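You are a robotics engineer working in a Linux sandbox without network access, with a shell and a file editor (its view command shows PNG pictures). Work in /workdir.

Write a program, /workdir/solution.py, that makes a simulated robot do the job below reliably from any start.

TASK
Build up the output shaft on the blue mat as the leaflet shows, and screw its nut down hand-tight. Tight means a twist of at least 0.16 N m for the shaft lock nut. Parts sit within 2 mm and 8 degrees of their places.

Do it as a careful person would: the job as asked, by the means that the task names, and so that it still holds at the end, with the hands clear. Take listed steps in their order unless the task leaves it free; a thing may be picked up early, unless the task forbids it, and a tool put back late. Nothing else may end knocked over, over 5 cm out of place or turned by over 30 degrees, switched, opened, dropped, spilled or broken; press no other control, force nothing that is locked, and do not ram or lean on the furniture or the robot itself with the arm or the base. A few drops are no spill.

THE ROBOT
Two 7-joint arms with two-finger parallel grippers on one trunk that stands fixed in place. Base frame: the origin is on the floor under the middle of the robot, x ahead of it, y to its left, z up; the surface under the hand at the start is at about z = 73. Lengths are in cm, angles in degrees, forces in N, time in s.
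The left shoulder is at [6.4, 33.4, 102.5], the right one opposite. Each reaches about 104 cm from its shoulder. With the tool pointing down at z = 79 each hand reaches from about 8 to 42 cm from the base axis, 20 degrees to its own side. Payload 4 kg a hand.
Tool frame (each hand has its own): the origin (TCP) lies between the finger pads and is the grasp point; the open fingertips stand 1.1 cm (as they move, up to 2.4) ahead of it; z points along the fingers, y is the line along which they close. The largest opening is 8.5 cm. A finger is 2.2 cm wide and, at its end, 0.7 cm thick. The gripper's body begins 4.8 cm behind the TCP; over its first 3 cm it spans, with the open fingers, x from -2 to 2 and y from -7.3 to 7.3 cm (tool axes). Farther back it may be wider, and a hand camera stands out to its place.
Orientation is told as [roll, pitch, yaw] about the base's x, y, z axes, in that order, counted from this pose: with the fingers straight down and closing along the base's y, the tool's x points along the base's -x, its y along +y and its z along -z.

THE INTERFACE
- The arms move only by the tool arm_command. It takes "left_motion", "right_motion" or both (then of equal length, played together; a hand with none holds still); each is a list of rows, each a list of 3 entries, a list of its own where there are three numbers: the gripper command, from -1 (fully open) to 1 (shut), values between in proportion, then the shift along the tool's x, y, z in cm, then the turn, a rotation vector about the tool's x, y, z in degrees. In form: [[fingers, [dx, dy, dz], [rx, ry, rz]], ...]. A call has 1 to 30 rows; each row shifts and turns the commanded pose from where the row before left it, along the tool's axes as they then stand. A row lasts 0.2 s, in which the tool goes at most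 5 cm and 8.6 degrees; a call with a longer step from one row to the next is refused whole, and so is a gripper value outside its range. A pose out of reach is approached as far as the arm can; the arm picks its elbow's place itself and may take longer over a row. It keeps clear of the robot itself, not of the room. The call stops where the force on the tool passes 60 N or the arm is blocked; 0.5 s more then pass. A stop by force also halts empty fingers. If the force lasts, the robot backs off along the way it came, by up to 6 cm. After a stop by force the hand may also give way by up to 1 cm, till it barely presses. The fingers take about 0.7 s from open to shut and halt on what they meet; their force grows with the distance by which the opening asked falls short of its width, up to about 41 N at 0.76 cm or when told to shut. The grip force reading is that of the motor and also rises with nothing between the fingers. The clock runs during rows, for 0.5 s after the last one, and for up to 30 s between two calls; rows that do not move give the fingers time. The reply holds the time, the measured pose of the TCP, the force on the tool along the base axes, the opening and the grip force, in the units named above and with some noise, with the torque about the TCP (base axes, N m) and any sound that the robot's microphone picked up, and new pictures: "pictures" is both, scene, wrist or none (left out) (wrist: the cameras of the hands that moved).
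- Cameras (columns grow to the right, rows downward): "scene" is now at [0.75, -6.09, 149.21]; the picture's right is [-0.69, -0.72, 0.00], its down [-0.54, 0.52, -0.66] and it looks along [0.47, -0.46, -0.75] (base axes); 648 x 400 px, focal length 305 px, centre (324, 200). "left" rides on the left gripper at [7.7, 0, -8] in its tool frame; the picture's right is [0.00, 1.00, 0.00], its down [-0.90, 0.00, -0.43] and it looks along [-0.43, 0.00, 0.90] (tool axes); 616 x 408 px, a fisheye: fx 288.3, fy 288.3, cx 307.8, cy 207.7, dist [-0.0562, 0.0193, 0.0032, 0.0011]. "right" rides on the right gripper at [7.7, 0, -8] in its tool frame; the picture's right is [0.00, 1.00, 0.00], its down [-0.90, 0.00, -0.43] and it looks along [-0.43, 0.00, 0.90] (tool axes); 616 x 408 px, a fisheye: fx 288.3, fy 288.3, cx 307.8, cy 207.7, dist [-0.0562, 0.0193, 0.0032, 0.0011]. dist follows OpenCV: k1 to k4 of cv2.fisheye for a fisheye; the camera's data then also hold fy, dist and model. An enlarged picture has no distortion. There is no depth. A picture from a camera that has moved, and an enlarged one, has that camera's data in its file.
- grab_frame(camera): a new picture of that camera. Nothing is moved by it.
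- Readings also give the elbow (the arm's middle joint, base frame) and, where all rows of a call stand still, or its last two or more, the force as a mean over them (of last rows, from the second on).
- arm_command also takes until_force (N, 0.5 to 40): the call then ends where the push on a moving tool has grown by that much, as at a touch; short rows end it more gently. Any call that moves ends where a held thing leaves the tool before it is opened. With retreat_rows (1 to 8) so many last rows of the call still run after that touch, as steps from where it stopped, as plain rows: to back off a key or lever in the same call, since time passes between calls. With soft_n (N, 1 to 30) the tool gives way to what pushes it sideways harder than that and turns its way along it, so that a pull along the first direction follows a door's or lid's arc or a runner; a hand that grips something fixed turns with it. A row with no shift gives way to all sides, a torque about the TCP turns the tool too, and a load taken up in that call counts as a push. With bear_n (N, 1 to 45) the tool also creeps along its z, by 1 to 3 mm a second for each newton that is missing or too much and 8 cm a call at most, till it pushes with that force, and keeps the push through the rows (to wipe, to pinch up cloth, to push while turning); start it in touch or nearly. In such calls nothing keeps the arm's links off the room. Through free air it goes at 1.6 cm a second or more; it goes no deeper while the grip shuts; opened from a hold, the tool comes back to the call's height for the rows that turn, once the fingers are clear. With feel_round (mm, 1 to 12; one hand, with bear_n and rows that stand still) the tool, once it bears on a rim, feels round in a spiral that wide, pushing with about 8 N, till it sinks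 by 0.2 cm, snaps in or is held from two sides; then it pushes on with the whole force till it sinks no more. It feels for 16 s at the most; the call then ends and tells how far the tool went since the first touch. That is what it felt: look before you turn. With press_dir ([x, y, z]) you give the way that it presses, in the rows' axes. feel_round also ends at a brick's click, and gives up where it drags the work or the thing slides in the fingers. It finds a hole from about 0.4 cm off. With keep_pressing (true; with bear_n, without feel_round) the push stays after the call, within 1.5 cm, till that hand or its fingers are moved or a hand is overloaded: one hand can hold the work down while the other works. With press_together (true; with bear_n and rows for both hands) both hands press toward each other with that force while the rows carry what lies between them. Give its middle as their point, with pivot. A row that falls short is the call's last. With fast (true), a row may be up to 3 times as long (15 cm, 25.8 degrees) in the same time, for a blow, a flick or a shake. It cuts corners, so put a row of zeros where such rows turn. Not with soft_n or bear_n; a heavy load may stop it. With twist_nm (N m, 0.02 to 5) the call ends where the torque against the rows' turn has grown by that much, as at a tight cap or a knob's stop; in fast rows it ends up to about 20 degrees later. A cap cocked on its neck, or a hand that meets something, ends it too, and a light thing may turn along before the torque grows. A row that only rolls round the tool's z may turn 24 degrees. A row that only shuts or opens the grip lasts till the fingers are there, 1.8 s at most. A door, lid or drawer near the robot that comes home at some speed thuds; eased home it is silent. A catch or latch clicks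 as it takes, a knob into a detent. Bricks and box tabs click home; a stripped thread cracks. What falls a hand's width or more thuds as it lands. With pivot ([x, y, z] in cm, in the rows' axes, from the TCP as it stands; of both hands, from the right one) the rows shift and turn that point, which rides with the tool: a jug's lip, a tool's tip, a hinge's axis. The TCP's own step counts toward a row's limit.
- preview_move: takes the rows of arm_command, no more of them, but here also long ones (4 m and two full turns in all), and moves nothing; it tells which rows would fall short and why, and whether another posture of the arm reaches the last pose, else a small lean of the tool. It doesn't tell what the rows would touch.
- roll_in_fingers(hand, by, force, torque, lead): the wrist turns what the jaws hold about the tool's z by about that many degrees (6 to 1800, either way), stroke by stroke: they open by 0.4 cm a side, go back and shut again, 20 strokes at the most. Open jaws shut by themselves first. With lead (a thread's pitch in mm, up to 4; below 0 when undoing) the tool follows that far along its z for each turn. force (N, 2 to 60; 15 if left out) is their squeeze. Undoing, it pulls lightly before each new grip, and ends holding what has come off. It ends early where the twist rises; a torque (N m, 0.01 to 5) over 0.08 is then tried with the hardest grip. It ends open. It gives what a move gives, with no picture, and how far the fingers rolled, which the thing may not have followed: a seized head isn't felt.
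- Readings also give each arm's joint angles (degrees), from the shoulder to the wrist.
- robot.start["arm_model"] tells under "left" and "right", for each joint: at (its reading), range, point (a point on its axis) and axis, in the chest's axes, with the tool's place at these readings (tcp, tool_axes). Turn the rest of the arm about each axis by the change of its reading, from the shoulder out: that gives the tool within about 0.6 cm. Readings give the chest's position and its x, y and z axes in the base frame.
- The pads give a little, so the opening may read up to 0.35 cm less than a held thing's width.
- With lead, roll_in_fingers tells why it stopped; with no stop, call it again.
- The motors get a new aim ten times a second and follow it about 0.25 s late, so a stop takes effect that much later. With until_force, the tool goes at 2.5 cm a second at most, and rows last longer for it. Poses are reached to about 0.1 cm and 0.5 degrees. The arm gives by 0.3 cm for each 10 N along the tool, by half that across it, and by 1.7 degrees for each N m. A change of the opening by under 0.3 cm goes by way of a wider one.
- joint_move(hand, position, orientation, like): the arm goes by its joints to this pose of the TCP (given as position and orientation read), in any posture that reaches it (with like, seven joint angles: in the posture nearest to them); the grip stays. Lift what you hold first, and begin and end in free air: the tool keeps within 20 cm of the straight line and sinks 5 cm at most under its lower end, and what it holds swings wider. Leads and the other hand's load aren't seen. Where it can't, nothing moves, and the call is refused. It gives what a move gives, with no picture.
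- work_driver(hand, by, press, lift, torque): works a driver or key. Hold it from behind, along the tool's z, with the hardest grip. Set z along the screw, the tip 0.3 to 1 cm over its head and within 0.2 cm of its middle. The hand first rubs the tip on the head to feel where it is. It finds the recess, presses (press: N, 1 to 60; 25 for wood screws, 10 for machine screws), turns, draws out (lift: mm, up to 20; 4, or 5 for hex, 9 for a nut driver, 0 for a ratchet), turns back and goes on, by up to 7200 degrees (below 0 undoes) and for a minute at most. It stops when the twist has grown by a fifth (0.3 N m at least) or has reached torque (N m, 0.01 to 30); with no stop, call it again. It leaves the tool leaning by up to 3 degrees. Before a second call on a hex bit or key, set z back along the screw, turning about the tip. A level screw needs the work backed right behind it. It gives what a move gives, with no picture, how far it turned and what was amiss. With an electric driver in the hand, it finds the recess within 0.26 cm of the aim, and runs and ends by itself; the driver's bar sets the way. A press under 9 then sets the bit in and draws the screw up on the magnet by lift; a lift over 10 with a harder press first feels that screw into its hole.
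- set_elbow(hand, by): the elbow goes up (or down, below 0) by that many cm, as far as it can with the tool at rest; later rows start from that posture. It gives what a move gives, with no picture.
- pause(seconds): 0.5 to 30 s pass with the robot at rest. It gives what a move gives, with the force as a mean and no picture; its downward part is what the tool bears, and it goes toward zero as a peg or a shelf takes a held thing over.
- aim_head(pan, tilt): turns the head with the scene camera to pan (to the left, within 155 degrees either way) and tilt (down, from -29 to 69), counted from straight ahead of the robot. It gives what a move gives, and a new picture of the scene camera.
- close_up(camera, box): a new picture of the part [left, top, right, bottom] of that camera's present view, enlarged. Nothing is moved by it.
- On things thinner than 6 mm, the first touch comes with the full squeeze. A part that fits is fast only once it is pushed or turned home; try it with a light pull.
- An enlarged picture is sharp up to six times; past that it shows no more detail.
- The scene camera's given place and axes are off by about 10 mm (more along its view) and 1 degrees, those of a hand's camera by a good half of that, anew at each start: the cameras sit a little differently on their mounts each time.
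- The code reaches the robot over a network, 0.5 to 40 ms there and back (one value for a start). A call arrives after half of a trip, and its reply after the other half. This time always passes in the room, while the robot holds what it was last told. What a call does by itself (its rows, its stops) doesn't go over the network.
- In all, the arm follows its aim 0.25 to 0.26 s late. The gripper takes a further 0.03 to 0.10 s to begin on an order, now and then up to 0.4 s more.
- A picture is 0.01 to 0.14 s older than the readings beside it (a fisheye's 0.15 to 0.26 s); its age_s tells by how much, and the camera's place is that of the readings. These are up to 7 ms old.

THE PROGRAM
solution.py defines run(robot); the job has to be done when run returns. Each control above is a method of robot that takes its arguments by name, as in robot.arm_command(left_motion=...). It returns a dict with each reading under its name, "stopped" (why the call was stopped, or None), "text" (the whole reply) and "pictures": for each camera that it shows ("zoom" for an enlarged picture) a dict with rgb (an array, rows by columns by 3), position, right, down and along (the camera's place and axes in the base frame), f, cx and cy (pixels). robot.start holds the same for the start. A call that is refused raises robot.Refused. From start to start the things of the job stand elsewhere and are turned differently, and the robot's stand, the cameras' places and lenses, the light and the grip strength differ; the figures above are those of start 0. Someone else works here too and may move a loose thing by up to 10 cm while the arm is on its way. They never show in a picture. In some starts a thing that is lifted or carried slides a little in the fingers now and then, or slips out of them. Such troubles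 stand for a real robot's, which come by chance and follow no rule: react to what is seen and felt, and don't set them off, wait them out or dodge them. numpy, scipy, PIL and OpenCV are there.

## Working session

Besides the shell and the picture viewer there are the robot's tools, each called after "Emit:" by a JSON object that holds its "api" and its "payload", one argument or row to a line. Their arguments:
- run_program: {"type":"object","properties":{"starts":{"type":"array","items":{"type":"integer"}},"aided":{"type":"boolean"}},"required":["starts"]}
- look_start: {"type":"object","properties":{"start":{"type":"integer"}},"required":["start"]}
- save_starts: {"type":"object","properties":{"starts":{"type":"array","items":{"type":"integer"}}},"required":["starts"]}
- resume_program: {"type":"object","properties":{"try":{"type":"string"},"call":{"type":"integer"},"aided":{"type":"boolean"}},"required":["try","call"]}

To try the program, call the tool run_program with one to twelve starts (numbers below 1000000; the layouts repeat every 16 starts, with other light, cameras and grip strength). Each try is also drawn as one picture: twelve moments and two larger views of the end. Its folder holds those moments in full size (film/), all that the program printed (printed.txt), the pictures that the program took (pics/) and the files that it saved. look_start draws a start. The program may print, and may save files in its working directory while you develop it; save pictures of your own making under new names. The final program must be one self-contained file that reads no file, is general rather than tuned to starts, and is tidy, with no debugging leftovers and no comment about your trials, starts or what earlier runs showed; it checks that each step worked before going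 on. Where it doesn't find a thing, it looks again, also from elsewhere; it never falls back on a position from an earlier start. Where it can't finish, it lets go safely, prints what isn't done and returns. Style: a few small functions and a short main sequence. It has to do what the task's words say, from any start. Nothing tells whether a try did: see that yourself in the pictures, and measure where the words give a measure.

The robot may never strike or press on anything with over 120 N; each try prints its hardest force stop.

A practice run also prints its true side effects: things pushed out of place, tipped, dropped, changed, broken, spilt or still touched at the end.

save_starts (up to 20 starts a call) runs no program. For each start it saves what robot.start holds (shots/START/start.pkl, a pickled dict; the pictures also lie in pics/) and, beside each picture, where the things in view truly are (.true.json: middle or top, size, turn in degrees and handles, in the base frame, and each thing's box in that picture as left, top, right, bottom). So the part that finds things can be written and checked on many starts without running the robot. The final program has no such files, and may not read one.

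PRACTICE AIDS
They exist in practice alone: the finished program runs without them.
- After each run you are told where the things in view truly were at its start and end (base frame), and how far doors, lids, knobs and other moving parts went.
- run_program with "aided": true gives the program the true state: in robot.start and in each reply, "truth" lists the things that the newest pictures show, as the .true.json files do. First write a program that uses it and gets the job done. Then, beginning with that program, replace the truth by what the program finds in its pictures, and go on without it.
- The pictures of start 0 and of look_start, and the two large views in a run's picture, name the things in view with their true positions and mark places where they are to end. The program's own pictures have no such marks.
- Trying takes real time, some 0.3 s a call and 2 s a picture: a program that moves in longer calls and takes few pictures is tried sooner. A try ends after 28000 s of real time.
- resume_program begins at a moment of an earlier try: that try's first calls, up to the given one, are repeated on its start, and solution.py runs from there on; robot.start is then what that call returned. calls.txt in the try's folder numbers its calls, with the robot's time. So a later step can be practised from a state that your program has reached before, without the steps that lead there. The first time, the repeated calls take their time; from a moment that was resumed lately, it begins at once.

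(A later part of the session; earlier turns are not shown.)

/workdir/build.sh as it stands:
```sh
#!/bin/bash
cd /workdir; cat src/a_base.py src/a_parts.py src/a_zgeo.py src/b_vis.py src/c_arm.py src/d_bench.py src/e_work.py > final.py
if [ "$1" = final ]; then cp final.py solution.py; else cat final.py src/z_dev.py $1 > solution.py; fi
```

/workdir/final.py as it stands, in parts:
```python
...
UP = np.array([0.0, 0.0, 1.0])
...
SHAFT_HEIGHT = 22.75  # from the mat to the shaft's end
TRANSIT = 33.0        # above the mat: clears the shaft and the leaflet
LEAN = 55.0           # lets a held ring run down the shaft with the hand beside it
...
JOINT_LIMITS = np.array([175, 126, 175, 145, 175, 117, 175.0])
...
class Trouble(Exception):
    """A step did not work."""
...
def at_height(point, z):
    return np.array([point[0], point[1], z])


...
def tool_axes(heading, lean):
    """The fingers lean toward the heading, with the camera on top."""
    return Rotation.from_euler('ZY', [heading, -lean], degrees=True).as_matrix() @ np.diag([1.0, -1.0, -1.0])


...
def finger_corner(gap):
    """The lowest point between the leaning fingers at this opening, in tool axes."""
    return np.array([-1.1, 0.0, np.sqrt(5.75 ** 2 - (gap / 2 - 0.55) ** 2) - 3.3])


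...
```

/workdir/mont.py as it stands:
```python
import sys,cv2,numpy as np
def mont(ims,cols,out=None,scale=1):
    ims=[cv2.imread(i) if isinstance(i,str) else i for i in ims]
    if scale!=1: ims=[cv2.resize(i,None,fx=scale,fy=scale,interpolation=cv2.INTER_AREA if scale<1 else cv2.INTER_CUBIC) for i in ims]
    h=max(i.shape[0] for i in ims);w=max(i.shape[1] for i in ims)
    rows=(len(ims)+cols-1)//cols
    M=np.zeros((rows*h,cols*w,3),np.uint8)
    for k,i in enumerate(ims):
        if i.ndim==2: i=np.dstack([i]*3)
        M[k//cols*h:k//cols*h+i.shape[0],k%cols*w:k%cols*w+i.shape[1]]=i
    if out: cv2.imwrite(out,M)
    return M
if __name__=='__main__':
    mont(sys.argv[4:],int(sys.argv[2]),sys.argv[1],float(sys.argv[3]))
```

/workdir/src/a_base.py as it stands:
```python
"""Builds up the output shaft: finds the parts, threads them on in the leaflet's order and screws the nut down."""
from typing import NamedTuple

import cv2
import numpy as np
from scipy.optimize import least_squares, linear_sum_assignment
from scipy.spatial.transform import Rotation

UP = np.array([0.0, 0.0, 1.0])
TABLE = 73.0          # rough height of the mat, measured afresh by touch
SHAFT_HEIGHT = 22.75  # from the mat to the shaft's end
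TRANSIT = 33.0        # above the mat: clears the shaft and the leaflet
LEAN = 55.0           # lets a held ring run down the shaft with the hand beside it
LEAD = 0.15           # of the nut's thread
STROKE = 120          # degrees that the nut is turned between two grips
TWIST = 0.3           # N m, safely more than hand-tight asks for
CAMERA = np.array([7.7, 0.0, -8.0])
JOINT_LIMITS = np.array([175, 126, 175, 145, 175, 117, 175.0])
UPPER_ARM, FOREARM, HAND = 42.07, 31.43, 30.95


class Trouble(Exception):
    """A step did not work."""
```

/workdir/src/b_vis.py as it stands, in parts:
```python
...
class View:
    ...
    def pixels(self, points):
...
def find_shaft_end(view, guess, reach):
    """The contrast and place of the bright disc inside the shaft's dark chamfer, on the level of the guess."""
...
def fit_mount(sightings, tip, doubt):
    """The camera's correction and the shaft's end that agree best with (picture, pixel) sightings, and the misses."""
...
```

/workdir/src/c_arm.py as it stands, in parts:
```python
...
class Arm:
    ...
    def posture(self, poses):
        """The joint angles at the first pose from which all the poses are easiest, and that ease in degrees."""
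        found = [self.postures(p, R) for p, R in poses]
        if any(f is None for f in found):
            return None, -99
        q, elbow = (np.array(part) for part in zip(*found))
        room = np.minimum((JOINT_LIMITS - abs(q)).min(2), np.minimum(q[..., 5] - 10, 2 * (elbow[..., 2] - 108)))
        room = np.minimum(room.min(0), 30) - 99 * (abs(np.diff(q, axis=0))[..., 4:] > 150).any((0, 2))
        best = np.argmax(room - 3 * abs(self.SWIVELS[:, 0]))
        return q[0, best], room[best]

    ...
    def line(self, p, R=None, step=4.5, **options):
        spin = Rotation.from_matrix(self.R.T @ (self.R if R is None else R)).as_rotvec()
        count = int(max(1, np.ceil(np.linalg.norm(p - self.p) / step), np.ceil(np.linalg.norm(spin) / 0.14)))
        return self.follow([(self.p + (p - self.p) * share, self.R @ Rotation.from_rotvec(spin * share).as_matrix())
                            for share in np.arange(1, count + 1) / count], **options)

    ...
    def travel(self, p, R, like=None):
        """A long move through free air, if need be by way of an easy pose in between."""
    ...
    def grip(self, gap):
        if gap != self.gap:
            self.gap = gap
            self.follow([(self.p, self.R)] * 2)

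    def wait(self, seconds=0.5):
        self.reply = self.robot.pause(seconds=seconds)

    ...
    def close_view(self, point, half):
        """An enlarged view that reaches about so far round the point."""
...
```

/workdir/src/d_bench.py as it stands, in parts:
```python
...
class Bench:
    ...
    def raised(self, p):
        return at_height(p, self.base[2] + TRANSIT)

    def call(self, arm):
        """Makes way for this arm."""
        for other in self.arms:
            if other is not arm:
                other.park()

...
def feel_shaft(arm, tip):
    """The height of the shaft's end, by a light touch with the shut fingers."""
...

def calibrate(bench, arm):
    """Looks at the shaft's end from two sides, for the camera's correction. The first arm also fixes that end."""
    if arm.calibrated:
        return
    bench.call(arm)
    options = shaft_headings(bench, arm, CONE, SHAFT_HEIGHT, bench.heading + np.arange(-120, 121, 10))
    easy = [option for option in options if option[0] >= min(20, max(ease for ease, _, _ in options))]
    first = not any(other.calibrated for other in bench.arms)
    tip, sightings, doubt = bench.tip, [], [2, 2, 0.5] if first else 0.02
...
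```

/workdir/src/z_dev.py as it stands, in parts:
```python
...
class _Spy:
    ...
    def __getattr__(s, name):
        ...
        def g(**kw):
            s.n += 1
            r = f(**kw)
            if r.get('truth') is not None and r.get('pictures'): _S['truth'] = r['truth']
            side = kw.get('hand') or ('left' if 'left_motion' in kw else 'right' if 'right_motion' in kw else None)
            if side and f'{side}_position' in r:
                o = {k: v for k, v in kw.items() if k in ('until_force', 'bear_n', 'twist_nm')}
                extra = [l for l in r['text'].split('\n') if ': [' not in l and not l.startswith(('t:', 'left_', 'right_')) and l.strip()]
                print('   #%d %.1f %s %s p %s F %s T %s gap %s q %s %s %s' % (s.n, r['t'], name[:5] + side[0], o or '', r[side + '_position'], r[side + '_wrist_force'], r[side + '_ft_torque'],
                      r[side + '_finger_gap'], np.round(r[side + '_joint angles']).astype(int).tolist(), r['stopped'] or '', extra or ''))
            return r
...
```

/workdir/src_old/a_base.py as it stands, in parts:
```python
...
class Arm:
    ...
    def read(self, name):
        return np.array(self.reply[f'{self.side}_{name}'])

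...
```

```bash
cd /workdir && wc -l src/*.py; sed -e 's/stopped in row.*/STOP/' runs/020_start0/printed.txt | cut -c1-200 | head -150
```

```text
   25 src/a_base.py
   42 src/a_parts.py
   45 src/a_zgeo.py
  243 src/b_vis.py
  135 src/c_arm.py
  201 src/d_bench.py
  237 src/e_work.py
   50 src/z_dev.py
    4 src/zz_short.py
  982 total
   #1 7.5 jointl  p [39.99, 54.99, 115.0] F [-0.3, 0.8, -0.5] T [0.0, -0.02, 0.0] gap 8.54 q [-31, 12, 2, 73, -1, 94, 4]  
   #2 13.6 jointr  p [44.57, -45.62, 109.57] F [-0.6, -0.1, 0.0] T [0.01, -0.04, 0.0] gap 8.51 q [-8, 5, 6, 93, 6, 72, -34]  
BENCH [ 48.1  -50.16  73.  ] -45.000000000000036 (array([ 63.71, -54.77,  73.5 ]), np.float64(21.265112216993067), np.float64(-49.000000000000036)) (np.float64(-35.001785668734094), np.float64(35.3199
   #6 17.4 jointr  p [48.45, -47.95, 110.0] F [-0.6, 0.2, 0.1] T [-0.04, 0.02, -0.03] gap 8.51 q [-14, 4, 6, 95, -1, 60, 1]  
   #7 23.0 jointr  p [48.79, -49.05, 110.01] F [-0.4, 1.0, 0.0] T [-0.03, -0.01, -0.01] gap 8.51 q [32, 50, 64, 65, 11, 99, -98]  
   #8 23.7 arm_cr  p [48.79, -49.06, 110.01] F [-0.6, -0.6, -0.3] T [0.0, -0.01, 0.0] gap 8.51 q [32, 50, 64, 65, 11, 99, -98]  
  END (np.float32(102.63937), array([ 47.87, -50.84,  95.75]))
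  FIT (array([ 0.02,  0.05, -0.02, -0.02,  0.01, -0.  ]), array([ 47.89, -50.77,  95.76]), array([0.]))
   #11 25.8 arm_cr  p [43.64, -46.22, 105.99] F [-0.7, -1.1, -0.3] T [-0.03, 0.01, 0.03] gap 8.51 q [42, 48, 65, 81, 11, 91, -105]  
  END (np.float32(83.819786), array([ 47.79, -50.73,  95.76]))
  FIT (array([ 0.01, -0.05, -0.22,  0.07, -0.  , -0.13]), array([ 47.83, -50.84,  95.6 ]), array([0., 0.]))
   #14 28.0 arm_cr  p [53.29, -53.03, 102.9] F [0.1, -0.2, -0.1] T [0.01, 0.02, -0.03] gap 8.51 q [23, 58, 60, 59, 6, 95, -100]  
  END (np.float32(16.186506), array([ 48.02, -50.83,  95.6 ]))
   #17 30.0 arm_cr  p [48.3, -49.7, 99.95] F [-0.3, 0.0, -0.4] T [-0.01, -0.01, -0.02] gap 8.51 q [33, 56, 61, 76, 6, 87, -105]  
  END (np.float32(104.543686), array([ 47.72, -50.8 ,  95.6 ]))
  FIT (array([-0.  , -0.01, -0.17,  0.15,  0.53, -0.28]), array([ 47.62, -50.71,  95.65]), array([0.01, 0.  , 0.01]))
   #20 32.1 arm_cr  p [48.37, -49.85, 106.31] F [0.5, 0.3, 0.1] T [-0.01, 0.0, 0.02] gap 8.51 q [32, 51, 63, 70, 9, 94, -101]  
   #21 42.7 jointr  p [47.28, -52.01, 109.89] F [-0.5, 0.2, 0.1] T [0.01, -0.04, -0.01] gap 8.51 q [-78, 50, -63, 67, -10, 94, 98]  
   #22 43.4 arm_cr  p [47.29, -51.99, 109.89] F [0.1, -0.4, -0.1] T [0.04, -0.03, -0.02] gap 8.51 q [-78, 51, -63, 67, -10, 94, 98]  
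  END (np.float32(117.39284), array([ 47.77, -50.31,  95.65]))
  FIT (array([ 0.01,  0.18, -0.27,  0.14,  0.53, -0.28]), array([ 47.73, -50.52,  95.65]), array([0.01, 0.  , 0.01, 0.  ]))
   #25 45.5 arm_cr  p [41.77, -50.06, 105.92] F [0.2, -0.2, -0.6] T [-0.02, 0.01, -0.04] gap 8.51 q [-88, 50, -66, 83, -10, 86, 104]  
  END (np.float32(98.61072), array([ 47.73, -50.52,  95.65]))
  FIT (array([ 0.01,  0.18, -0.27,  0.14,  0.53, -0.28]), array([ 47.73, -50.52,  95.65]), array([0.01, 0.  , 0.01, 0.  , 0.  ]))
   #28 48.5 arm_cr  p [53.22, -53.33, 102.92] F [0.9, 0.3, -0.8] T [0.0, -0.02, -0.02] gap 8.51 q [-70, 60, -60, 61, -6, 90, 100]  
  END (np.float32(15.543214), array([ 48.09, -50.93,  95.65]))
   #31 51.2 arm_cr  p [47.45, -52.02, 99.92] F [-0.3, 0.6, -0.2] T [0.03, -0.02, 0.05] gap 8.51 q [-79, 58, -61, 76, -6, 83, 104]  
  END (np.float32(82.44244), array([ 47.7 , -50.54,  95.65]))
  FIT (array([ 0.04,  0.16, -0.24,  0.07,  0.49, -0.21]), array([ 47.73, -50.53,  95.64]), array([0.02, 0.01, 0.01, 0.01, 0.  , 0.01]))
   #34 54.0 arm_cr  p [47.45, -52.04, 99.92] F [-0.2, -0.6, 0.1] T [-0.01, 0.0, -0.01] gap 0.01 q [-79, 58, -61, 76, -6, 83, 104]  
   #35 54.8 arm_cr  p [47.47, -52.03, 99.5] F [0.4, -0.6, 1.0] T [-0.02, -0.01, 0.01] gap 0.01 q [-79, 58, -61, 76, -6, 83, 105]  
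   #36 58.0 arm_cr {'until_force': 3} p [47.44, -51.92, 97.89] F [0.3, 0.1, 1.9] T [0.0, 0.0, -0.05] gap 0.01 q [-79, 59, -60, 77, -5, 81, 106] STOP
   #37 58.7 arm_cr  p [47.42, -51.81, 100.86] F [-0.6, 1.3, -0.8] T [0.01, -0.04, 0.0] gap 0.01 q [-79, 56, -61, 76, -6, 84, 104]  
  FELT 95.6011685013431
   #38 59.6 arm_cr  p [47.46, -51.81, 106.01] F [-0.3, 0.3, 0.2] T [0.04, 0.0, 0.0] gap 0.01 q [-79, 53, -62, 71, -9, 89, 101]  
  FIT (array([ 0.04,  0.18, -0.21,  0.07,  0.49, -0.21]), array([ 47.73, -50.53,  95.6 ]), array([0.02, 0.  , 0.01, 0.01, 0.  , 0.01]))
   #39 67.0 jointr  p [43.99, -46.01, 109.61] F [-0.4, -0.7, 0.7] T [0.02, 0.0, 0.02] gap 0.01 q [-17, 5, -2, 94, 6, 72, -32]  
   #40 68.7 arm_cr  p [43.98, -46.02, 109.6] F [0.9, 0.1, 1.5] T [0.05, -0.01, -0.01] gap 8.53 q [-17, 5, -2, 94, 7, 72, -32]  
SURVEY 18 of 18 
     shift sleeve [ 36.79 -57.39  72.85] 3.15 
     red-marked gear [ 53.58 -39.09  72.85] 3.27 
     brass synchro ring [ 25.84 -59.61  72.85] 2.33 
     brass synchro ring [ 72.53 -32.63  72.85] 2.22 
     green-marked gear [ 29.14 -50.17  72.85] 2.63 
     bronze thrust ring [ 27.93 -70.48  72.85] 3.22 
     yellow-marked gear [ 44.85 -33.56  72.85] 3.82 
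     bearing cone [ 42.78 -65.23  72.85] 2.82 
     bearing cone [ 61.78 -34.13  72.85] 2.95 
     dark synchro hub [ 53.38 -25.05  72.85] 0.96 
     white-marked gear [ 65.99 -25.58  72.85] 3.32 
     blue-marked gear [ 35.99 -44.54  72.85] 4.41 
     black distance ring [ 66.9  -39.93  72.85] 2.72 
     needle cage [ 60.35 -19.63  72.85] 2.34 
     needle cage [ 40.26 -74.25  72.85] 2.62 
     lock nut [ 60.52 -42.44  72.85] 1.52 
     bright distance collar [ 34.17 -65.65  72.85] 2.92 
     bronze thrust ring [ 17.45 -69.92  72.85] 2.01
PICK bearing cone [ 61.78 -34.13  72.85] right 290 [  27.   35.   -0.   80.   55.   81. -115.] clear 1.6
   #62 87.9 jointr  p [61.41, -33.03, 105.83] F [0.2, -0.7, 0.7] T [0.0, 0.03, 0.02] gap 8.53 q [28, 35, 1, 80, 55, 81, -114]  
   #63 90.4 arm_cr  p [61.42, -32.99, 79.04] F [-0.2, -0.7, -0.6] T [0.02, 0.0, 0.0] gap 5.52 q [29, 60, 4, 89, 62, 62, -144]  
   #64 91.2 jointr  p [61.43, -32.98, 79.15] F [-0.5, -0.2, 0.6] T [-0.02, 0.02, -0.01] gap 5.52 q [30, 60, 4, 89, 62, 62, -144]  
  HOVER [ 61.73 -34.23  72.85] shift [-0.05 -0.1   0.  ] [(1.12, 'bronze t'), (2.34, 'bearing ')] [('shaft bearing cone', [61.8, -34.3, 73.8], 142.0, 0)]
   #66 92.3 arm_cr  p [61.41, -33.14, 78.23] F [0.1, 0.1, 0.3] T [-0.02, -0.01, -0.01] gap 5.52 q [30, 61, 4, 89, 62, 61, -145]  
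   #67 94.0 arm_cr {'until_force': 6} p [61.32, -33.12, 75.42] F [0.4, 0.5, 0.0] T [0.0, 0.04, -0.05] gap 5.52 q [30, 64, 5, 88, 63, 59, -147]  
   #68 94.8 jointr  p [61.35, -33.14, 75.18] F [-0.4, -0.2, 0.0] T [0.02, 0.02, 0.0] gap 5.52 q [30, 64, 5, 88, 63, 59, -147]  
   #69 96.4 arm_cr  p [61.36, -33.13, 75.19] F [-0.4, -1.2, 0.5] T [0.0, 0.03, 0.01] gap 4.28 q [30, 64, 5, 88, 63, 59, -147]  
   #70 97.3 arm_cr  p [61.28, -33.14, 79.24] F [-0.4, -0.3, -1.5] T [0.01, 0.01, 0.02] gap 4.28 q [30, 59, 5, 90, 62, 61, -144]  
   #71 98.1 jointr  p [61.29, -33.1, 79.22] F [0.2, 0.4, -1.3] T [0.0, -0.02, 0.03] gap 4.28 q [31, 59, 6, 90, 61, 60, -143]  
  INSPECT [ 61.67 -34.22  76.88] shift [ 0.02 -0.02  0.  ] phase -10.0 mid z 77.73 [('shaft bearing cone', [61.7, -34.2, 77.9], 142.0, 0)]
   #73 100.7 arm_cr  p [61.63, -33.31, 105.77] F [-0.1, -0.1, -1.5] T [0.02, 0.03, 0.02] gap 4.28 q [29, 35, 4, 80, 54, 79, -113]  
   #74 102.7 jointr  p [48.27, -49.5, 105.78] F [0.2, 0.9, -1.7] T [0.02, -0.01, -0.01] gap 4.28 q [24, 38, 30, 79, 32, 90, -117]  
   #75 103.6 arm_cr  p [48.22, -49.48, 99.54] F [0.0, 0.3, -1.2] T [0.05, -0.03, -0.01] gap 4.28 q [24, 42, 30, 84, 30, 83, -123]  
   #76 104.5 jointr  p [48.23, -49.47, 98.67] F [0.3, -0.3, -1.8] T [0.05, 0.01, -0.01] gap 4.28 q [24, 43, 30, 85, 30, 82, -123]  
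  INSPECT [ 47.69 -50.57  96.32] shift [-0.03 -0.05  0.  ] phase 5.0 mid z 97.17 [('shaft bearing cone', [47.7, -50.6, 97.3], 97.0, 0)]
   #78 105.3 jointr  p [48.33, -49.43, 98.4] F [-0.2, -0.6, -1.3] T [0.01, -0.04, -0.01] gap 4.28 q [24, 43, 30, 85, 30, 82, -124]  
   #79 111.8 arm_cr {'until_force': 8} p [48.29, -49.48, 83.81] F [-0.8, 0.7, -1.0] T [0.02, 0.03, -0.01] gap 4.28 q [23, 57, 28, 89, 26, 68, -133]  
   #80 113.9 arm_cr {'until_force': 8} p [48.31, -49.42, 80.33] F [-0.3, -0.4, -0.7] T [0.0, -0.02, -0.01] gap 4.28 q [23, 61, 28, 88, 25, 65, -135]  
  LOWERED [0.04 0.   5.14]
   #81 116.4 arm_cr {'until_force': 8} p [48.33, -49.44, 79.21] F [-0.3, -0.1, 0.4] T [-0.02, 0.03, 0.0] gap 4.28 q [23, 63, 28, 88, 25, 64, -135] STOP
  LOWERED [ 0.06 -0.02  4.02]
   #82 117.7 arm_cr  p [48.33, -49.44, 79.21] F [0.5, -0.2, 0.3] T [-0.01, 0.01, -0.04] gap 5.78 q [23, 63, 28, 88, 25, 64, -135]  
   #83 119.4 arm_cr  p [50.33, -44.91, 80.09] F [-0.5, 0.0, 0.2] T [-0.01, -0.02, -0.02] gap 5.78 q [26, 64, 27, 82, 22, 72, -135]  
   #84 121.9 arm_cr  p [50.43, -44.5, 105.84] F [-0.5, 0.5, 0.3] T [0.02, 0.0, 0.0] gap 5.78 q [28, 42, 31, 72, 29, 96, -117]  
PICK bronze thrust ring [ 27.93 -70.48  72.85] right 200 [ -15.   40.   29.   75.   29.   97. -120.] clear 1.0
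   #85 124.8 jointr  p [29.08, -70.02, 105.84] F [0.5, 0.0, 0.0] T [0.02, 0.02, -0.01] gap 5.78 q [-15, 40, 30, 75, 29, 97, -120]  
   #86 127.3 arm_cr  p [29.17, -70.16, 79.29] F [-0.2, 1.0, 0.0] T [0.0, -0.01, -0.01] gap 5.19 q [-17, 63, 25, 84, 22, 72, -138]  
   #87 128.2 jointr  p [29.12, -70.09, 79.22] F [0.1, 0.4, -0.3] T [0.0, 0.02, 0.01] gap 5.19 q [-16, 64, 27, 84, 21, 71, -137]  
  HOVER [ 28.01 -70.59  72.85] shift [ 0.08 -0.11  0.  ] [(1.01, 'bearing '), (3.89, 'bronze t')] [('bronze thrust ring', [28.0, -70.6, 73.4], -176.0, 0)]
   #89 129.3 arm_cr  p [29.2, -70.16, 78.14] F [0.5, 0.5, -0.4] T [-0.01, 0.01, 0.01] gap 5.19 q [-16, 65, 27, 84, 20, 70, -137]  
   #90 131.0 arm_cr {'until_force': 6} p [29.21, -70.17, 75.34] F [-0.9, -0.4, -0.6] T [0.02, -0.02, 0.0] gap 5.19 q [-17, 68, 26, 83, 20, 69, -138]  
   #91 131.8 jointr  p [29.25, -70.15, 75.27] F [0.4, 0.4, -0.3] T [0.02, 0.0, 0.02] gap 5.19 q [-17, 68, 26, 83, 20, 69, -138]  
   #92 132.9 arm_cr  p [29.25, -70.15, 75.28] F [-0.5, 0.0, 0.3] T [-0.04, 0.0, -0.01] gap 3.82 q [-17, 68, 26, 83, 20, 69, -138]  
   #93 134.6 arm_cr  p [29.11, -70.24, 79.17] F [-0.5, -0.4, 0.1] T [-0.01, -0.01, -0.01] gap 3.82 q [-16, 64, 28, 84, 20, 70, -136]  
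   #94 135.3 jointr  p [29.17, -70.15, 79.18] F [-0.7, 0.4, -1.4] T [0.0, -0.06, 0.03] gap 3.82 q [-16, 64, 28, 84, 20, 70, -136]  
  INSPECT [ 27.92 -70.57  76.74] shift [-0.02  0.02  0.  ] phase 20.0 mid z 77.14 [('bronze thrust ring', [28.0, -70.6, 77.3], -176.0, 0)]
   #96 137.1 arm_cr  p [29.14, -70.06, 105.93] F [0.3, 0.1, -1.4] T [0.02, 0.06, -0.02] gap 3.82 q [-13, 40, 34, 75, 27, 96, -118]  
   #97 139.6 jointr  p [48.36, -49.33, 105.86] F [0.2, 0.2, -1.0] T [0.01, 0.0, 0.02] gap 3.82 q [24, 38, 30, 79, 32, 91, -118]  
   #98 140.5 arm_cr  p [48.34, -49.34, 99.49] F [0.1, -1.4, -1.0] T [0.05, -0.02, -0.03] gap 3.82 q [24, 43, 29, 84, 31, 84, -123]  
   #99 141.3 jointr  p [48.3, -49.38, 98.81] F [-1.0, -0.4, -0.7] T [0.0, 0.0, -0.05] gap 3.82 q [24, 43, 29, 84, 30, 83, -123]  
  INSPECT [ 47.7  -50.53  96.38] shift [-0.02  0.03  0.  ] phase 5.0 mid z 96.78 [('bronze thrust ring', [47.8, -50.5, 96.9], -131.0, 0)]
   #101 142.1 jointr  p [48.35, -49.38, 98.49] F [-0.6, -0.1, -0.7] T [0.02, 0.01, 0.01] gap 3.82 q [24, 43, 29, 84, 30, 82, -124]  
   #102 148.6 arm_cr {'until_force': 8} p [48.34, -49.36, 83.86] F [0.5, -0.8, -1.3] T [-0.01, -0.02, 0.0] gap 3.82 q [22, 57, 26, 88, 27, 69, -134]  
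   #103 149.7 arm_cr {'until_force': 8} p [48.33, -49.34, 82.29] F [0.7, -0.5, -0.4] T [-0.01, -0.03, -0.03] gap 3.82 q [22, 59, 26, 88, 27, 68, -135]  
  LOWERED [-0.    0.03  7.01]
   #104 152.2 arm_cr {'until_force': 8} p [48.33, -49.37, 80.97] F [-1.6, 0.7, 6.3] T [0.05, 0.07, -0.02] gap 3.82 q [22, 61, 26, 88, 27, 67, -136]  
  LOWERED [-0.    0.    5.69]
   #105 153.8 arm_cr  p [48.33, -49.37, 80.97] F [-0.8, -0.3, 0.2] T [0.0, 0.0, -0.05] gap 5.55 q [22, 61, 26, 88, 26, 66, -135]  
   #106 154.7 arm_cr  p [50.45, -44.68, 81.67] F [-0.3, -0.8, -0.2] T [-0.05, 0.03, -0.05] gap 5.55 q [25, 62, 25, 82, 24, 74, -135]  
   #107 156.5 arm_cr  p [50.34, -44.7, 106.13] F [0.3, 1.0, -0.7] T [0.03, -0.01, 0.02] gap 5.55 q [27, 41, 30, 72, 30, 97, -118]  
PICK needle cage [ 60.35 -19.63  72.85] right 310 [  53.   33.   17.   85.   50.   70. -109.] clear 1.9
   #108 159.0 jointr  p [59.48, -18.6, 105.76] F [-0.2, -0.6, -0.7] T [0.0, 0.0, 0.02] gap 5.55 q [53, 33, 17, 86, 50, 70, -110]  
   #109 160.8 arm_cr  p [59.55, -18.57, 79.32] F [-0.9, 0.0, 0.7] T [0.05, -0.01, 0.02] gap 3.91 q [55, 59, 20, 94, 56, 48, -139]  
   #110 161.6 jointr  p [59.52, -18.69, 79.23] F [0.2, 0.2, -0.4] T [-0.02, -0.03, -0.01] gap 3.91 q [55, 60, 21, 95, 55, 47, -139]  
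  HOVER [ 60.3  -19.92  72.85] shift [-0.05 -0.29  0.  ] [(-0.23, 'lock nut'), (2.27, 'needle c')] [('needle cage', [60.3, -19.9, 74.1], 5.0, 0)]
   #112 162.7 arm_cr  p [59.48, -18.94, 78.25] F [0.5, 0.2, 0.2] T [-0.01, 0.0, 0.0] gap 3.91 q [55, 61, 22, 95, 55, 46, -140]  
   #113 164.4 arm_cr {'until_force': 6} p [59.5, -18.88, 75.33] F [0.0, 0.0, -0.7] T [-0.02, 0.01, -0.01] gap 3.91 q [56, 64, 22, 94, 55, 44, -142]  
   #114 165.2 jointr  p [59.46, -18.9, 75.25] F [-1.3, -0.1, -0.8] T [0.02, -0.03, -0.01] gap 3.91 q [56, 65, 23, 94, 54, 44, -142]  
   #115 166.5 arm_cr  p [59.47, -18.88, 75.28] F [-0.1, -0.4, 0.8] T [0.03, -0.04, 0.04] gap 2.67 q [56, 65, 23, 94, 54, 44, -142]  
   #116 167.4 arm_cr  p [59.38, -19.04, 79.31] F [-0.3, 0.1, -0.1] T [-0.03, 0.0, -0.01] gap 2.67 q [56, 60, 23, 96, 54, 46, -138]  
   #117 168.2 jointr  p [59.46, -18.93, 79.19] F [1.2, -1.0, -1.2] T [-0.01, 0.0, -0.02] gap 2.67 q [57, 60, 24, 95, 53, 45, -137]  
  INSPECT [ 60.25 -19.97  76.76] shift [-0.03  0.    0.  ] phase 10.0 mid z 77.86 [('needle cage', [60.3, -19.9, 78.0], 5.0, 0)]
   #119 170.0 arm_cr  p [59.24, -19.16, 105.93] F [0.5, 0.3, 0.0] T [0.0, -0.05, -0.03] gap 2.67 q [57, 32, 24, 87, 47, 68, -107]  
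   #120 172.4 jointr  p [47.87, -49.17, 105.83] F [0.1, 0.4, -0.5] T [0.02, -0.01, 0.0] gap 2.67 q [41, 27, 41, 101, 41, 67, -112]  
   #121 174.1 arm_cr  p [47.93, -49.21, 99.53] F [0.1, -0.4, 1.1] T [-0.01, -0.03, -0.02] gap 2.67 q [40, 33, 40, 106, 41, 59, -119]  
   #122 174.8 jointr  p [47.76, -49.23, 98.92] F [-0.2, -0.5, -0.2] T [-0.01, 0.04, 0.01] gap 2.67 q [40, 34, 40, 107, 41, 58, -120]  
  INSPECT [ 47.68 -50.55  96.49] shift [-0.03 -0.02  0.  ] phase -30.0 mid z 97.59 [('needle cage', [47.7, -50.5, 97.8], -35.0, 0)]
   #124 175.7 jointr  p [47.79, -49.21, 98.54] F [0.3, -0.7, 0.3] T [-0.02, 0.0, 0.0] gap 2.67 q [40, 34, 40, 107, 41, 58, -120]  
   #125 182.2 arm_cr {'until_force': 8} p [47.78, -49.17, 83.94] F [-1.9, -2.7, 0.4] T [-0.03, 0.0, -0.03] gap 2.67 q [38, 54, 38, 111, 39, 40, -134]  
   #126 183.1 arm_cr {'until_force': 8} p [47.78, -49.21, 82.92] F [-3.1, -0.9, 0.5] T [-0.04, 0.06, -0.06] gap 2.67 q [38, 55, 38, 111, 39, 39, -134]  
  LOWERED [-0.04 -0.01  7.64]
   #127 185.7 arm_cr {'until_force': 8} p [47.77, -49.22, 81.77] F [-0.9, -1.2, -0.9] T [0.02, 0.03, 0.0] gap 2.67 q [38, 57, 38, 111, 39, 38, -135] STOP
  LOWERED [-0.04 -0.01  6.49]
   #128 186.8 arm_cr  p [47.84, -49.13, 81.75] F [-0.4, 0.1, 0.7] T [-0.02, 0.01, 0.01] gap 4.23 q [38, 57, 38, 111, 38, 38, -135]  
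   #129 187.8 arm_cr  p [47.83, -44.08, 82.69] F [-1.4, 0.8, 0.7] T [-0.01, 0.02, -0.01] gap 4.23 q [42, 55, 36, 108, 34, 45, -135]  
   #130 189.7 arm_cr  p [47.79, -44.25, 105.95] F [0.7, -0.3, 0.1] T [-0.01, 0.02, 0.02] gap 4.23 q [46, 28, 40, 99, 38, 73, -114]  
PICK red-marked gear [ 53.58 -39.09  72.85] right 290 [  62.   33.   56.  100.   34.   57. -102.] clear 1.7
   #131 191.4 jointr  p [53.27, -38.22, 105.84] F [0.0, -0.6, 0.7] T [-0.02, -0.02, -0.02] gap 4.23 q [63, 31, 56, 102, 35, 57, -102]  
   #132 193.1 arm_cr  p [53.45, -38.35, 78.97] F [0.7, 0.3, 0.3] T [-0.04, 0.01, -0.01] gap 7.25 q [57, 66, 48, 110, 27, 26, -124]  
   #133 193.9 jointr  p [53.25, -38.18, 79.02] F [0.6, -1.1, -0.1] T [0.0, -0.03, 0.01] gap 7.25 q [57, 65, 48, 111, 27, 26, -124]  
  HOVER [ 53.52 -39.19  72.85] shift [-0.06 -0.1   0.  ] [(0.25, 'bearing '), (3.04, 'red-mark')] [('red-marked gear', [53.6, -39.2, 74.1], 154.0, 0)]
   #135 195.1 arm_cr  p [53.21, -38.32, 78.06] F [0.5, 0.4, -1.0] T [-0.03, 0.02, 0.01] gap 7.25 q [57, 67, 48, 111, 26, 25, -124]  
   #136 196.8 arm_cr {'until_force': 6} p [53.26, -38.23, 75.21] F [-0.1, -0.5, -0.1] T [-0.01, 0.03, -0.02] gap 7.25 q [57, 71, 47, 110, 25, 24, -126]  
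   #137 197.6 jointr  p [53.24, -38.3, 74.96] F [-0.6, 0.2, -0.5] T [-0.03, -0.02, -0.01] gap 7.25 q [57, 72, 48, 110, 23, 23, -124]  
   #138 198.9 arm_cr  p [53.21, -38.31, 75.0] F [0.9, -0.4, -0.2] T [-0.05, 0.01, 0.02] gap 5.99 q [57, 72, 48, 110, 23, 23, -124]  
   #139 199.8 arm_cr  p [53.25, -38.3, 79.05] F [-0.1, 0.3, -2.3] T [0.01, -0.01, -0.03] gap 5.99 q [58, 66, 50, 111, 24, 26, -121]  
   #140 200.6 jointr  p [53.25, -38.32, 79.0] F [0.6, 0.5, -2.3] T [0.02, -0.01, 0.02] gap 5.99 q [58, 66, 50, 111, 24, 26, -121]  
  INSPECT [ 53.57 -39.28  76.85] shift [ 0.02 -0.08  0.  ] phase -10.0 mid z 77.95 [('red-marked gear', [53.6, -39.3, 78.1], 154.0, 0)]
   #142 202.3 arm_cr  p [53.07, -38.25, 105.83] F [0.8, 0.5, -2.6] T [-0.06, -0.06, 0.01] gap 5.99 q [66, 33, 61, 102, 32, 55, -99]  
   #143 203.7 jointr  p [47.62, -49.56, 105.89] F [-0.4, 0.1, -3.2] T [0.03, 0.01, 0.0] gap 5.99 q [54, 29, 60, 106, 36, 57, -104]  
   #144 204.6 arm_cr  p [47.69, -49.46, 99.17] F [-0.5, 0.4, -1.4] T [0.07, 0.01, 0.0] gap 5.99 q [51, 37, 58, 112, 34, 47, -109]  
```

```bash
cd /workdir && grep -v '^   #' runs/020_start1/printed.txt | cut -c1-220 | head -80; ls runs/020_start1/pics/*.png | wc -l; python3 mont.py v/a.png 6 0.42 $(ls runs/020_start0/pics/*zoom.png | tail -12) $(ls runs/020_start1/pics/*zoom.png | tail -12)
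```

```text
BENCH [69.37 -2.   73.  ] 9.992007221626409e-15 (array([82.7 ,  4.69, 73.5 ]), np.float64(21.013381989927886), np.float64(-1.99999999999999)) (np.float64(-34.87500000000001), np.float64(34.875))
  END (np.float32(87.41756), array([69.58, -2.39, 95.75]))
  FIT (array([-0.01,  0.03, -0.01, -0.01, -0.  , -0.  ]), array([69.56, -2.35, 95.75]), array([0.]))
  END (np.float32(100.71232), array([69.61, -2.22, 95.75]))
  FIT (array([ 0.01, -0.1 , -0.24, -0.24, -0.15, -0.19]), array([69.64, -2.24, 95.58]), array([0.01, 0.01]))
  END (np.float32(112.60473), array([69.42, -1.71, 95.58]))
  FIT (array([ 0.01,  0.14, -0.37, -0.3 , -0.15, -0.14]), array([69.46, -2.01, 95.58]), array([0., 0., 0.]))
  END (np.float32(108.95239), array([69.56, -1.97, 95.58]))
  FIT (array([-0.15,  0.16, -0.52, -0.12,  0.13, -0.39]), array([69.5 , -1.97, 95.51]), array([0.  , 0.  , 0.01, 0.01]))
  FELT 95.5911621652804
  FIT (array([-0.15,  0.13, -0.58, -0.12,  0.13, -0.39]), array([69.5 , -1.97, 95.59]), array([0.  , 0.  , 0.01, 0.01]))
SURVEY 18 of 18 
     shift sleeve [ 68.15 -14.21  72.84] 3.41 
     red-marked gear [56.8   1.18 72.84] 3.13 
     brass synchro ring [75.82 28.   72.84] 2.45 
     brass synchro ring [ 60.84 -25.8   72.84] 2.43 
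     green-marked gear [ 68.27 -22.63  72.84] 3.07 
     bearing cone [ 76.42 -13.87  72.84] 2.77 
     yellow-marked gear [64.5  12.09 72.84] 2.15 
     bronze thrust ring [ 60.77 -33.66  72.84] 2.17 
     bearing cone [64.07 19.74 72.84] 3.05 
     dark synchro hub [56.26 18.04 72.84] 1.06 
     white-marked gear [66.25 29.58 72.84] 2.46 
     blue-marked gear [57.67 -8.24 72.84] 4.35 
     black distance ring [75.12 14.65 72.84] 2.84 
     needle cage [57.45 29.71 72.84] 2.66 
     needle cage [ 74.44 -24.6   72.84] 2.65 
     lock nut [77.75  7.49 72.84] 1.56 
     bronze thrust ring [ 70.77 -37.06  72.84] 2.97 
     bright distance collar [ 77.16 -34.04  72.84] 2.52
PICK bearing cone [64.07 19.74 72.84] right 10 [ 56.  42.  -0.  67.  59.  44. -81.] clear 1.2
  HOVER [64.25 19.66 72.84] shift [ 0.18 -0.08  0.  ] [(0.64, 'bronze t'), (2.49, 'bearing ')] [('shaft bearing cone', [64.2, 19.7, 73.8], -168.0, 0)]
  INSPECT [64.24 19.72 76.79] shift [-0.02  0.03  0.  ] phase 10.0 mid z 77.64 [('shaft bearing cone', [64.2, 19.7, 77.8], -168.0, 0)]
  INSPECT [69.51 -1.95 96.37] shift [0.02 0.06 0.  ] phase -15.0 mid z 97.22 [('shaft bearing cone', [69.5, -2.0, 97.4], 167.0, 0)]
  LOWERED [-0.02  0.06  5.08]
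  LOWERED [ 0.05 -0.    4.01]
PICK bronze thrust ring [ 60.77 -33.66  72.84] right 290 [  28.   34.    0.   82.   55.   81. -116.] clear 2.0
  HOVER [ 60.88 -33.77  72.84] shift [ 0.11 -0.11  0.  ] [(1.41, 'bearing '), (3.52, 'bronze t')] []
  INSPECT [ 60.9  -33.74  76.83] shift [0.   0.05 0.  ] phase -10.0 mid z 77.23 []
  INSPECT [69.51 -2.06 96.4 ] shift [ 0.03 -0.03  0.  ] phase -25.0 mid z 96.80 []
  LOWERED [-0.01 -0.03  6.88]
  LOWERED [-0.02 -0.04  5.72]
PICK needle cage [57.45 29.71 72.84] right 30 [ 53.  41. -14.  69.  67.  36. -74.] clear 3.3
  HOVER [57.79 29.6  72.84] shift [ 0.34 -0.11  0.  ] [(-0.06, 'lock nut'), (2.13, 'needle c')] [('needle cage', [57.7, 29.6, 74.1], 69.0, 0)]
  INSPECT [57.73 29.58 76.86] shift [-0.05 -0.03  0.  ] phase -30.0 mid z 77.96 [('needle cage', [57.7, 29.5, 78.1], 70.0, 0)]
  INSPECT [69.52 -1.93 96.44] shift [-0.03 -0.02  0.  ] phase -10.0 mid z 97.54 [('needle cage', [69.5, -1.9, 97.7], 30.0, 0)]
  LOWERED [-0.01 -0.03  7.61]
  LOWERED [ 0.03 -0.03  6.49]
PICK red-marked gear [56.8   1.18 72.84] right 340 [  69.   33.   17.   85.   53.   60. -103.] clear 2.7
  HOVER [56.95  1.12 72.84] shift [ 0.14 -0.06  0.  ] [(0.25, 'bearing '), (2.88, 'red-mark')] [('red-marked gear', [56.9, 1.1, 74.1], 163.0, 0)]
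  INSPECT [56.96  1.08 76.82] shift [-0.03  0.02  0.  ] phase -20.0 mid z 77.92 [('red-marked gear', [57.0, 1.1, 78.1], 163.0, 0)]
  INSPECT [69.56 -1.96 96.32] shift [ 0.05 -0.    0.  ] phase -25.0 mid z 97.42 [('red-marked gear', [69.5, -2.0, 97.6], 158.0, 0)]
  LOWERED [0.07 0.   7.58]
  LOWERED [0.04 0.03 6.51]
Traceback (most recent call last):
  File "solution.py", line 977, in run
    try: _run(_Spy(robot))
         ~~~~^^^^^^^^^^^^^
  File "solution.py", line 914, in run
    install(bench, *bench.steps[0])
    ~~~~~~~^^^^^^^^^^^^^^^^^^^^^^^^
  File "solution.py", line 981, in install
    if len(bench.steps) <= 14: raise SystemError('enough')
                               ^^^^^^^^^^^^^^^^^^^^^^^^^^^
SystemError: enough

37
```

View /workdir/v/a.png

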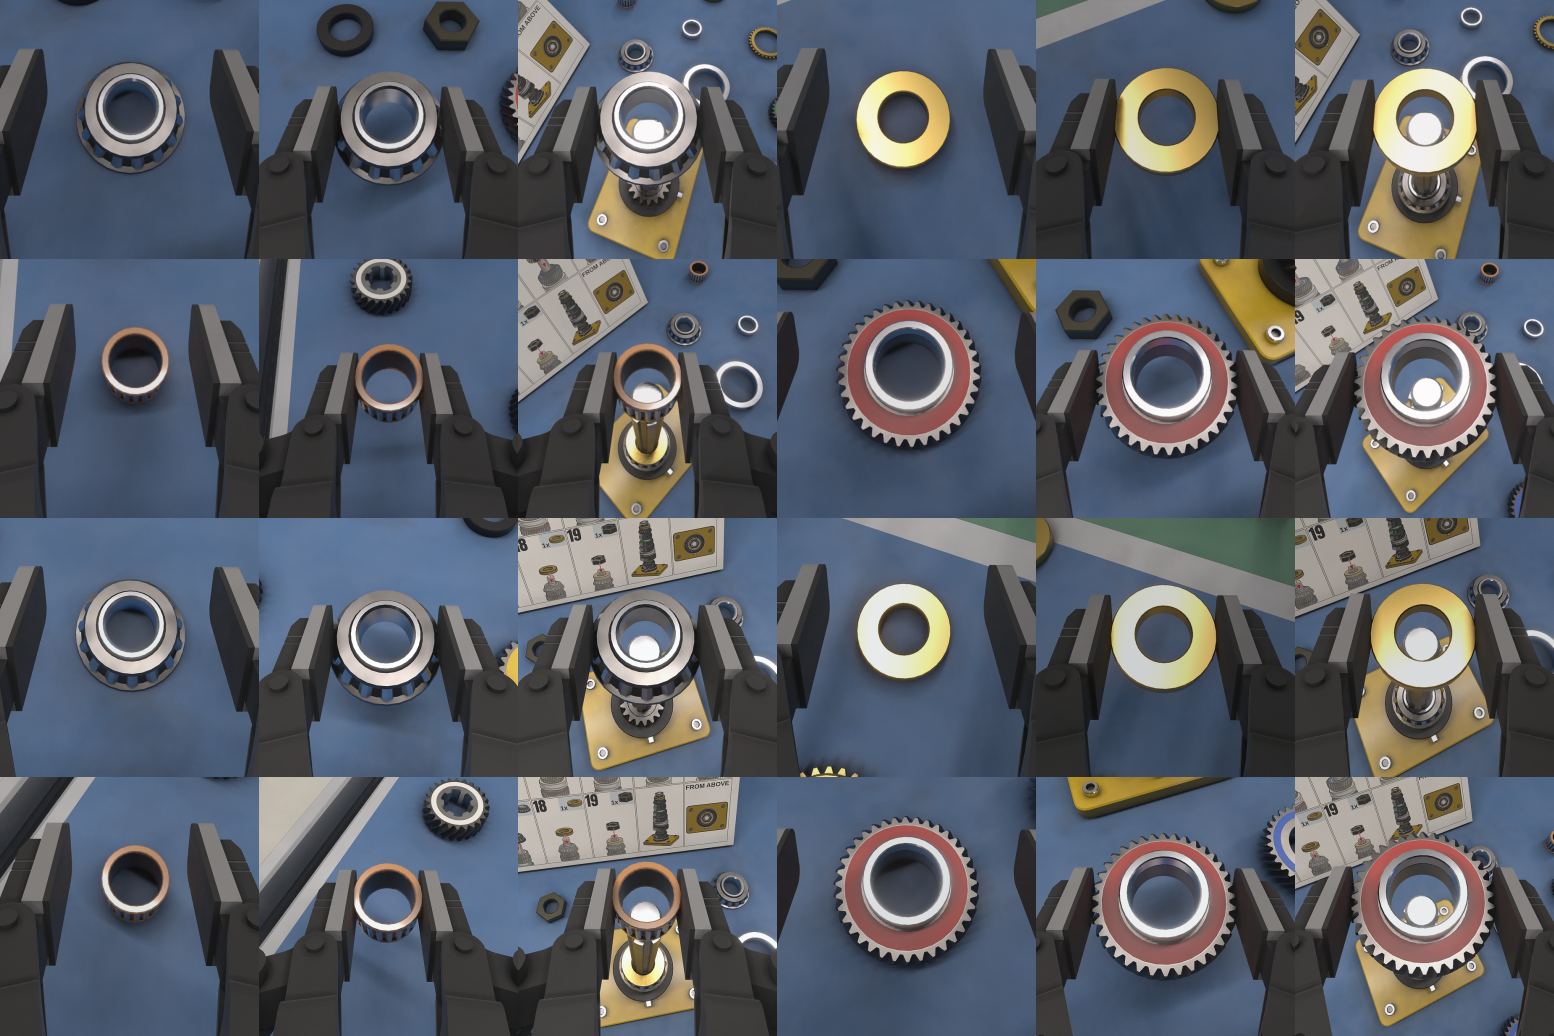

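```bash
cd /workdir && cat > ed.py <<'E'
def sub(f,a,b):
    f='/workdir/src/'+f;s=open(f).read();assert s.count(a)==1,(f,a,s.count(a));open(f,'w').write(s.replace(a,b))
def between(f,a,b,new):
    f='/workdir/src/'+f;s=open(f).read();i=s.index(a);j=s.index(b,i) if b else len(s);open(f,'w').write(s[:i]+new+s[j:])
E
sed -e 's/stopped in row.*/STOP/' runs/020_start1/printed.txt | cut -c1-200 | head -32
python3 - <<'E'
from ed import *
sub('a_base.py','SHAFT_HEIGHT = 22.75 ','SHAFT_HEIGHT = 22.6  ')
sub('z_dev.py',"r['stopped'] or '', extra or '')","(r['stopped'] or '')[:110], [e for e in extra if e != r['stopped']] or '')")
E
```

```text
   #1 7.9 jointl  p [39.96, 55.03, 114.99] F [0.8, -0.3, -0.3] T [-0.02, 0.01, -0.02] gap 8.51 q [-31, 12, 4, 73, -1, 94, 4]  
   #2 17.6 jointr  p [64.63, -0.87, 109.56] F [0.1, -0.1, 0.1] T [-0.01, -0.01, 0.01] gap 8.54 q [31, 48, 0, 24, 7, 97, -30]  
BENCH [69.37 -2.   73.  ] 9.992007221626409e-15 (array([82.7 ,  4.69, 73.5 ]), np.float64(21.013381989927886), np.float64(-1.99999999999999)) (np.float64(-34.87500000000001), np.float64(34.875))
   #5 22.0 jointr  p [68.5, -1.03, 109.96] F [0.1, -0.1, 0.1] T [0.02, -0.03, 0.04] gap 8.54 q [48, 69, 26, 1, 32, 107, -78]  
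   #6 23.7 arm_cr  p [63.92, -4.9, 106.01] F [0.0, 0.5, 0.7] T [0.02, 0.0, 0.02] gap 8.54 q [58, 51, 23, 51, 38, 84, -97]  
  END (np.float32(87.41756), array([69.58, -2.39, 95.75]))
  FIT (array([-0.01,  0.03, -0.01, -0.01, -0.  , -0.  ]), array([69.56, -2.35, 95.75]), array([0.]))
   #9 25.8 arm_cr  p [68.76, -1.51, 99.97] F [0.0, 0.0, 0.4] T [0.02, 0.03, -0.06] gap 8.54 q [53, 64, 22, 33, 35, 88, -95]  
  END (np.float32(100.71232), array([69.61, -2.22, 95.75]))
  FIT (array([ 0.01, -0.1 , -0.24, -0.24, -0.15, -0.19]), array([69.64, -2.24, 95.58]), array([0.01, 0.01]))
   #12 27.9 arm_cr  p [68.68, -1.43, 106.02] F [0.5, -0.4, -0.5] T [0.04, 0.05, 0.03] gap 8.54 q [52, 63, 23, 23, 35, 95, -87]  
   #13 37.1 jointr  p [69.86, -3.54, 109.83] F [-0.3, -0.2, -0.4] T [0.01, -0.01, 0.01] gap 8.54 q [0, 65, -30, 14, -29, 99, 81]  
   #14 38.4 arm_cr  p [63.96, -4.58, 105.76] F [-0.3, 0.1, -0.2] T [0.01, -0.03, -0.08] gap 8.54 q [-9, 53, -32, 53, -30, 79, 94]  
  END (np.float32(112.60473), array([69.42, -1.71, 95.58]))
  FIT (array([ 0.01,  0.14, -0.37, -0.3 , -0.15, -0.14]), array([69.46, -2.01, 95.58]), array([0., 0., 0.]))
   #17 40.5 arm_cr  p [69.53, -3.59, 99.67] F [0.3, 0.4, 1.3] T [-0.08, 0.02, 0.02] gap 8.54 q [-4, 65, -30, 36, -28, 84, 94]  
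  END (np.float32(108.95239), array([69.56, -1.97, 95.58]))
  FIT (array([-0.15,  0.16, -0.52, -0.12,  0.13, -0.39]), array([69.5 , -1.97, 95.51]), array([0.  , 0.  , 0.01, 0.01]))
   #20 43.3 arm_cr  p [69.52, -3.57, 99.62] F [0.1, 0.3, 0.5] T [-0.03, 0.01, -0.04] gap 0.0 q [-4, 65, -30, 37, -28, 83, 94]  
   #21 44.1 arm_cr  p [69.59, -3.42, 99.11] F [0.0, 0.4, -0.4] T [-0.02, 0.0, 0.03] gap 0.0 q [-4, 65, -30, 37, -28, 83, 94]  
   #22 47.1 arm_cr {'until_force': 3} p [69.73, -3.37, 97.88] F [-0.8, 0.0, 0.0] T [0.0, 0.02, -0.02] gap 0.0 q [-4, 66, -30, 37, -28, 82, 95] STOP
   #23 47.8 arm_cr  p [69.72, -3.3, 100.85] F [0.1, 0.6, -1.0] T [0.05, 0.02, 0.03] gap 0.0 q [-3, 65, -30, 34, -28, 85, 92]  
  FELT 95.5911621652804
   #24 48.8 arm_cr  p [69.71, -3.41, 106.03] F [-0.2, 0.0, 0.1] T [0.04, 0.05, 0.01] gap 0.0 q [-2, 64, -30, 26, -28, 91, 87]  
  FIT (array([-0.15,  0.13, -0.58, -0.12,  0.13, -0.39]), array([69.5 , -1.97, 95.59]), array([0.  , 0.  , 0.01, 0.01]))
   #25 55.4 jointr  p [63.5, -1.95, 109.58] F [0.9, 0.5, 0.3] T [0.01, 0.01, 0.03] gap 0.0 q [32, 43, 1, 34, 5, 92, -30]  
   #26 57.1 arm_cr  p [63.5, -1.95, 109.58] F [0.0, -0.1, 0.1] T [0.01, 0.0, 0.0] gap 8.53 q [32, 43, 1, 34, 5, 92, -30]  
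SURVEY 18 of 18 
     shift sleeve [ 68.15 -14.21  72.84] 3.41 
     red-marked gear [56.8   1.18 72.84] 3.13 
     brass synchro ring [75.82 28.   72.84] 2.45 
     brass synchro ring [ 60.84 -25.8   72.84] 2.43 
```

```bash
cd /workdir && python3 - <<'E'
from ed import *
between('d_bench.py','def calibrate(',None,'''def shaft_views(tip, heading):
    R = tool_axes(heading, LEAN)
    return [(tip + up * UP + side * R[:, 1] - R @ finger_corner(3), R) for up, side in ((10, 6), (10, -6), (2, 0))]


def calibrate(bench, arm):
    """Looks at the shaft's end from two sides, for the camera's correction. The first arm also fixes that end."""
    if arm.calibrated:
        return
    bench.call(arm)
    rooms = {h: arm.posture(shaft_views(bench.tip, h))[1] for h in bench.heading + np.arange(-120, 121, 10)}
    easy = [heading for heading, room in rooms.items() if room >= min(15, max(rooms.values()))]
    first = not any(other.calibrated for other in bench.arms)
    tip, sightings, doubt = bench.tip, [], [2, 2, 0.5] if first else 0.02
    arm.grip(8.5)
    for heading in (easy[0], easy[-1]):
        poses = shaft_views(tip, heading)
        arm.line(bench.raised(arm.p))
        arm.travel(*poses[0], arm.posture(poses)[0])
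        for pose in poses:
            arm.line(*pose)
            arm.wait()
            view = arm.close_view(tip, 3)
            contrast, place = find_shaft_end(view, tip, 1.5 if sightings else 2.2)
            if contrast > 40:
                sightings.append((view.data, view.pixels(place)))
                arm.mount, tip, _ = fit_mount(sightings, bench.tip, doubt)
    if len(sightings) < 4:
        raise Trouble('the end of the shaft is hard to see')
    if first:
        tip[2], doubt = feel_shaft(arm, tip), [2, 2, 0.01]
    arm.line(bench.raised(arm.p))
    arm.mount, tip, misses = fit_mount(sightings, tip if first else bench.tip, doubt)
    if np.median(misses) > 0.08:
        raise Trouble('the views of the shaft disagree')
    bench.base, arm.calibrated = tip - SHAFT_HEIGHT * UP, True


''')
sub('d_bench.py',"        return at_height(p, self.base[2] + TRANSIT)","        return at_height(p, max(p[2], self.base[2] + TRANSIT))")
sub('c_arm.py',"        room = np.minimum((JOINT_LIMITS - abs(q)).min(2), np.minimum(q[..., 5] - 10, 2 * (elbow[..., 2] - 108)))","        room = np.min([(JOINT_LIMITS - abs(q)).min(2), q[..., 3] - 12, q[..., 5] - 10, 2 * (elbow[..., 2] - 108)], 0)")
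E
./build.sh; python3 -c "import solution"
```

```text
(no output)
```

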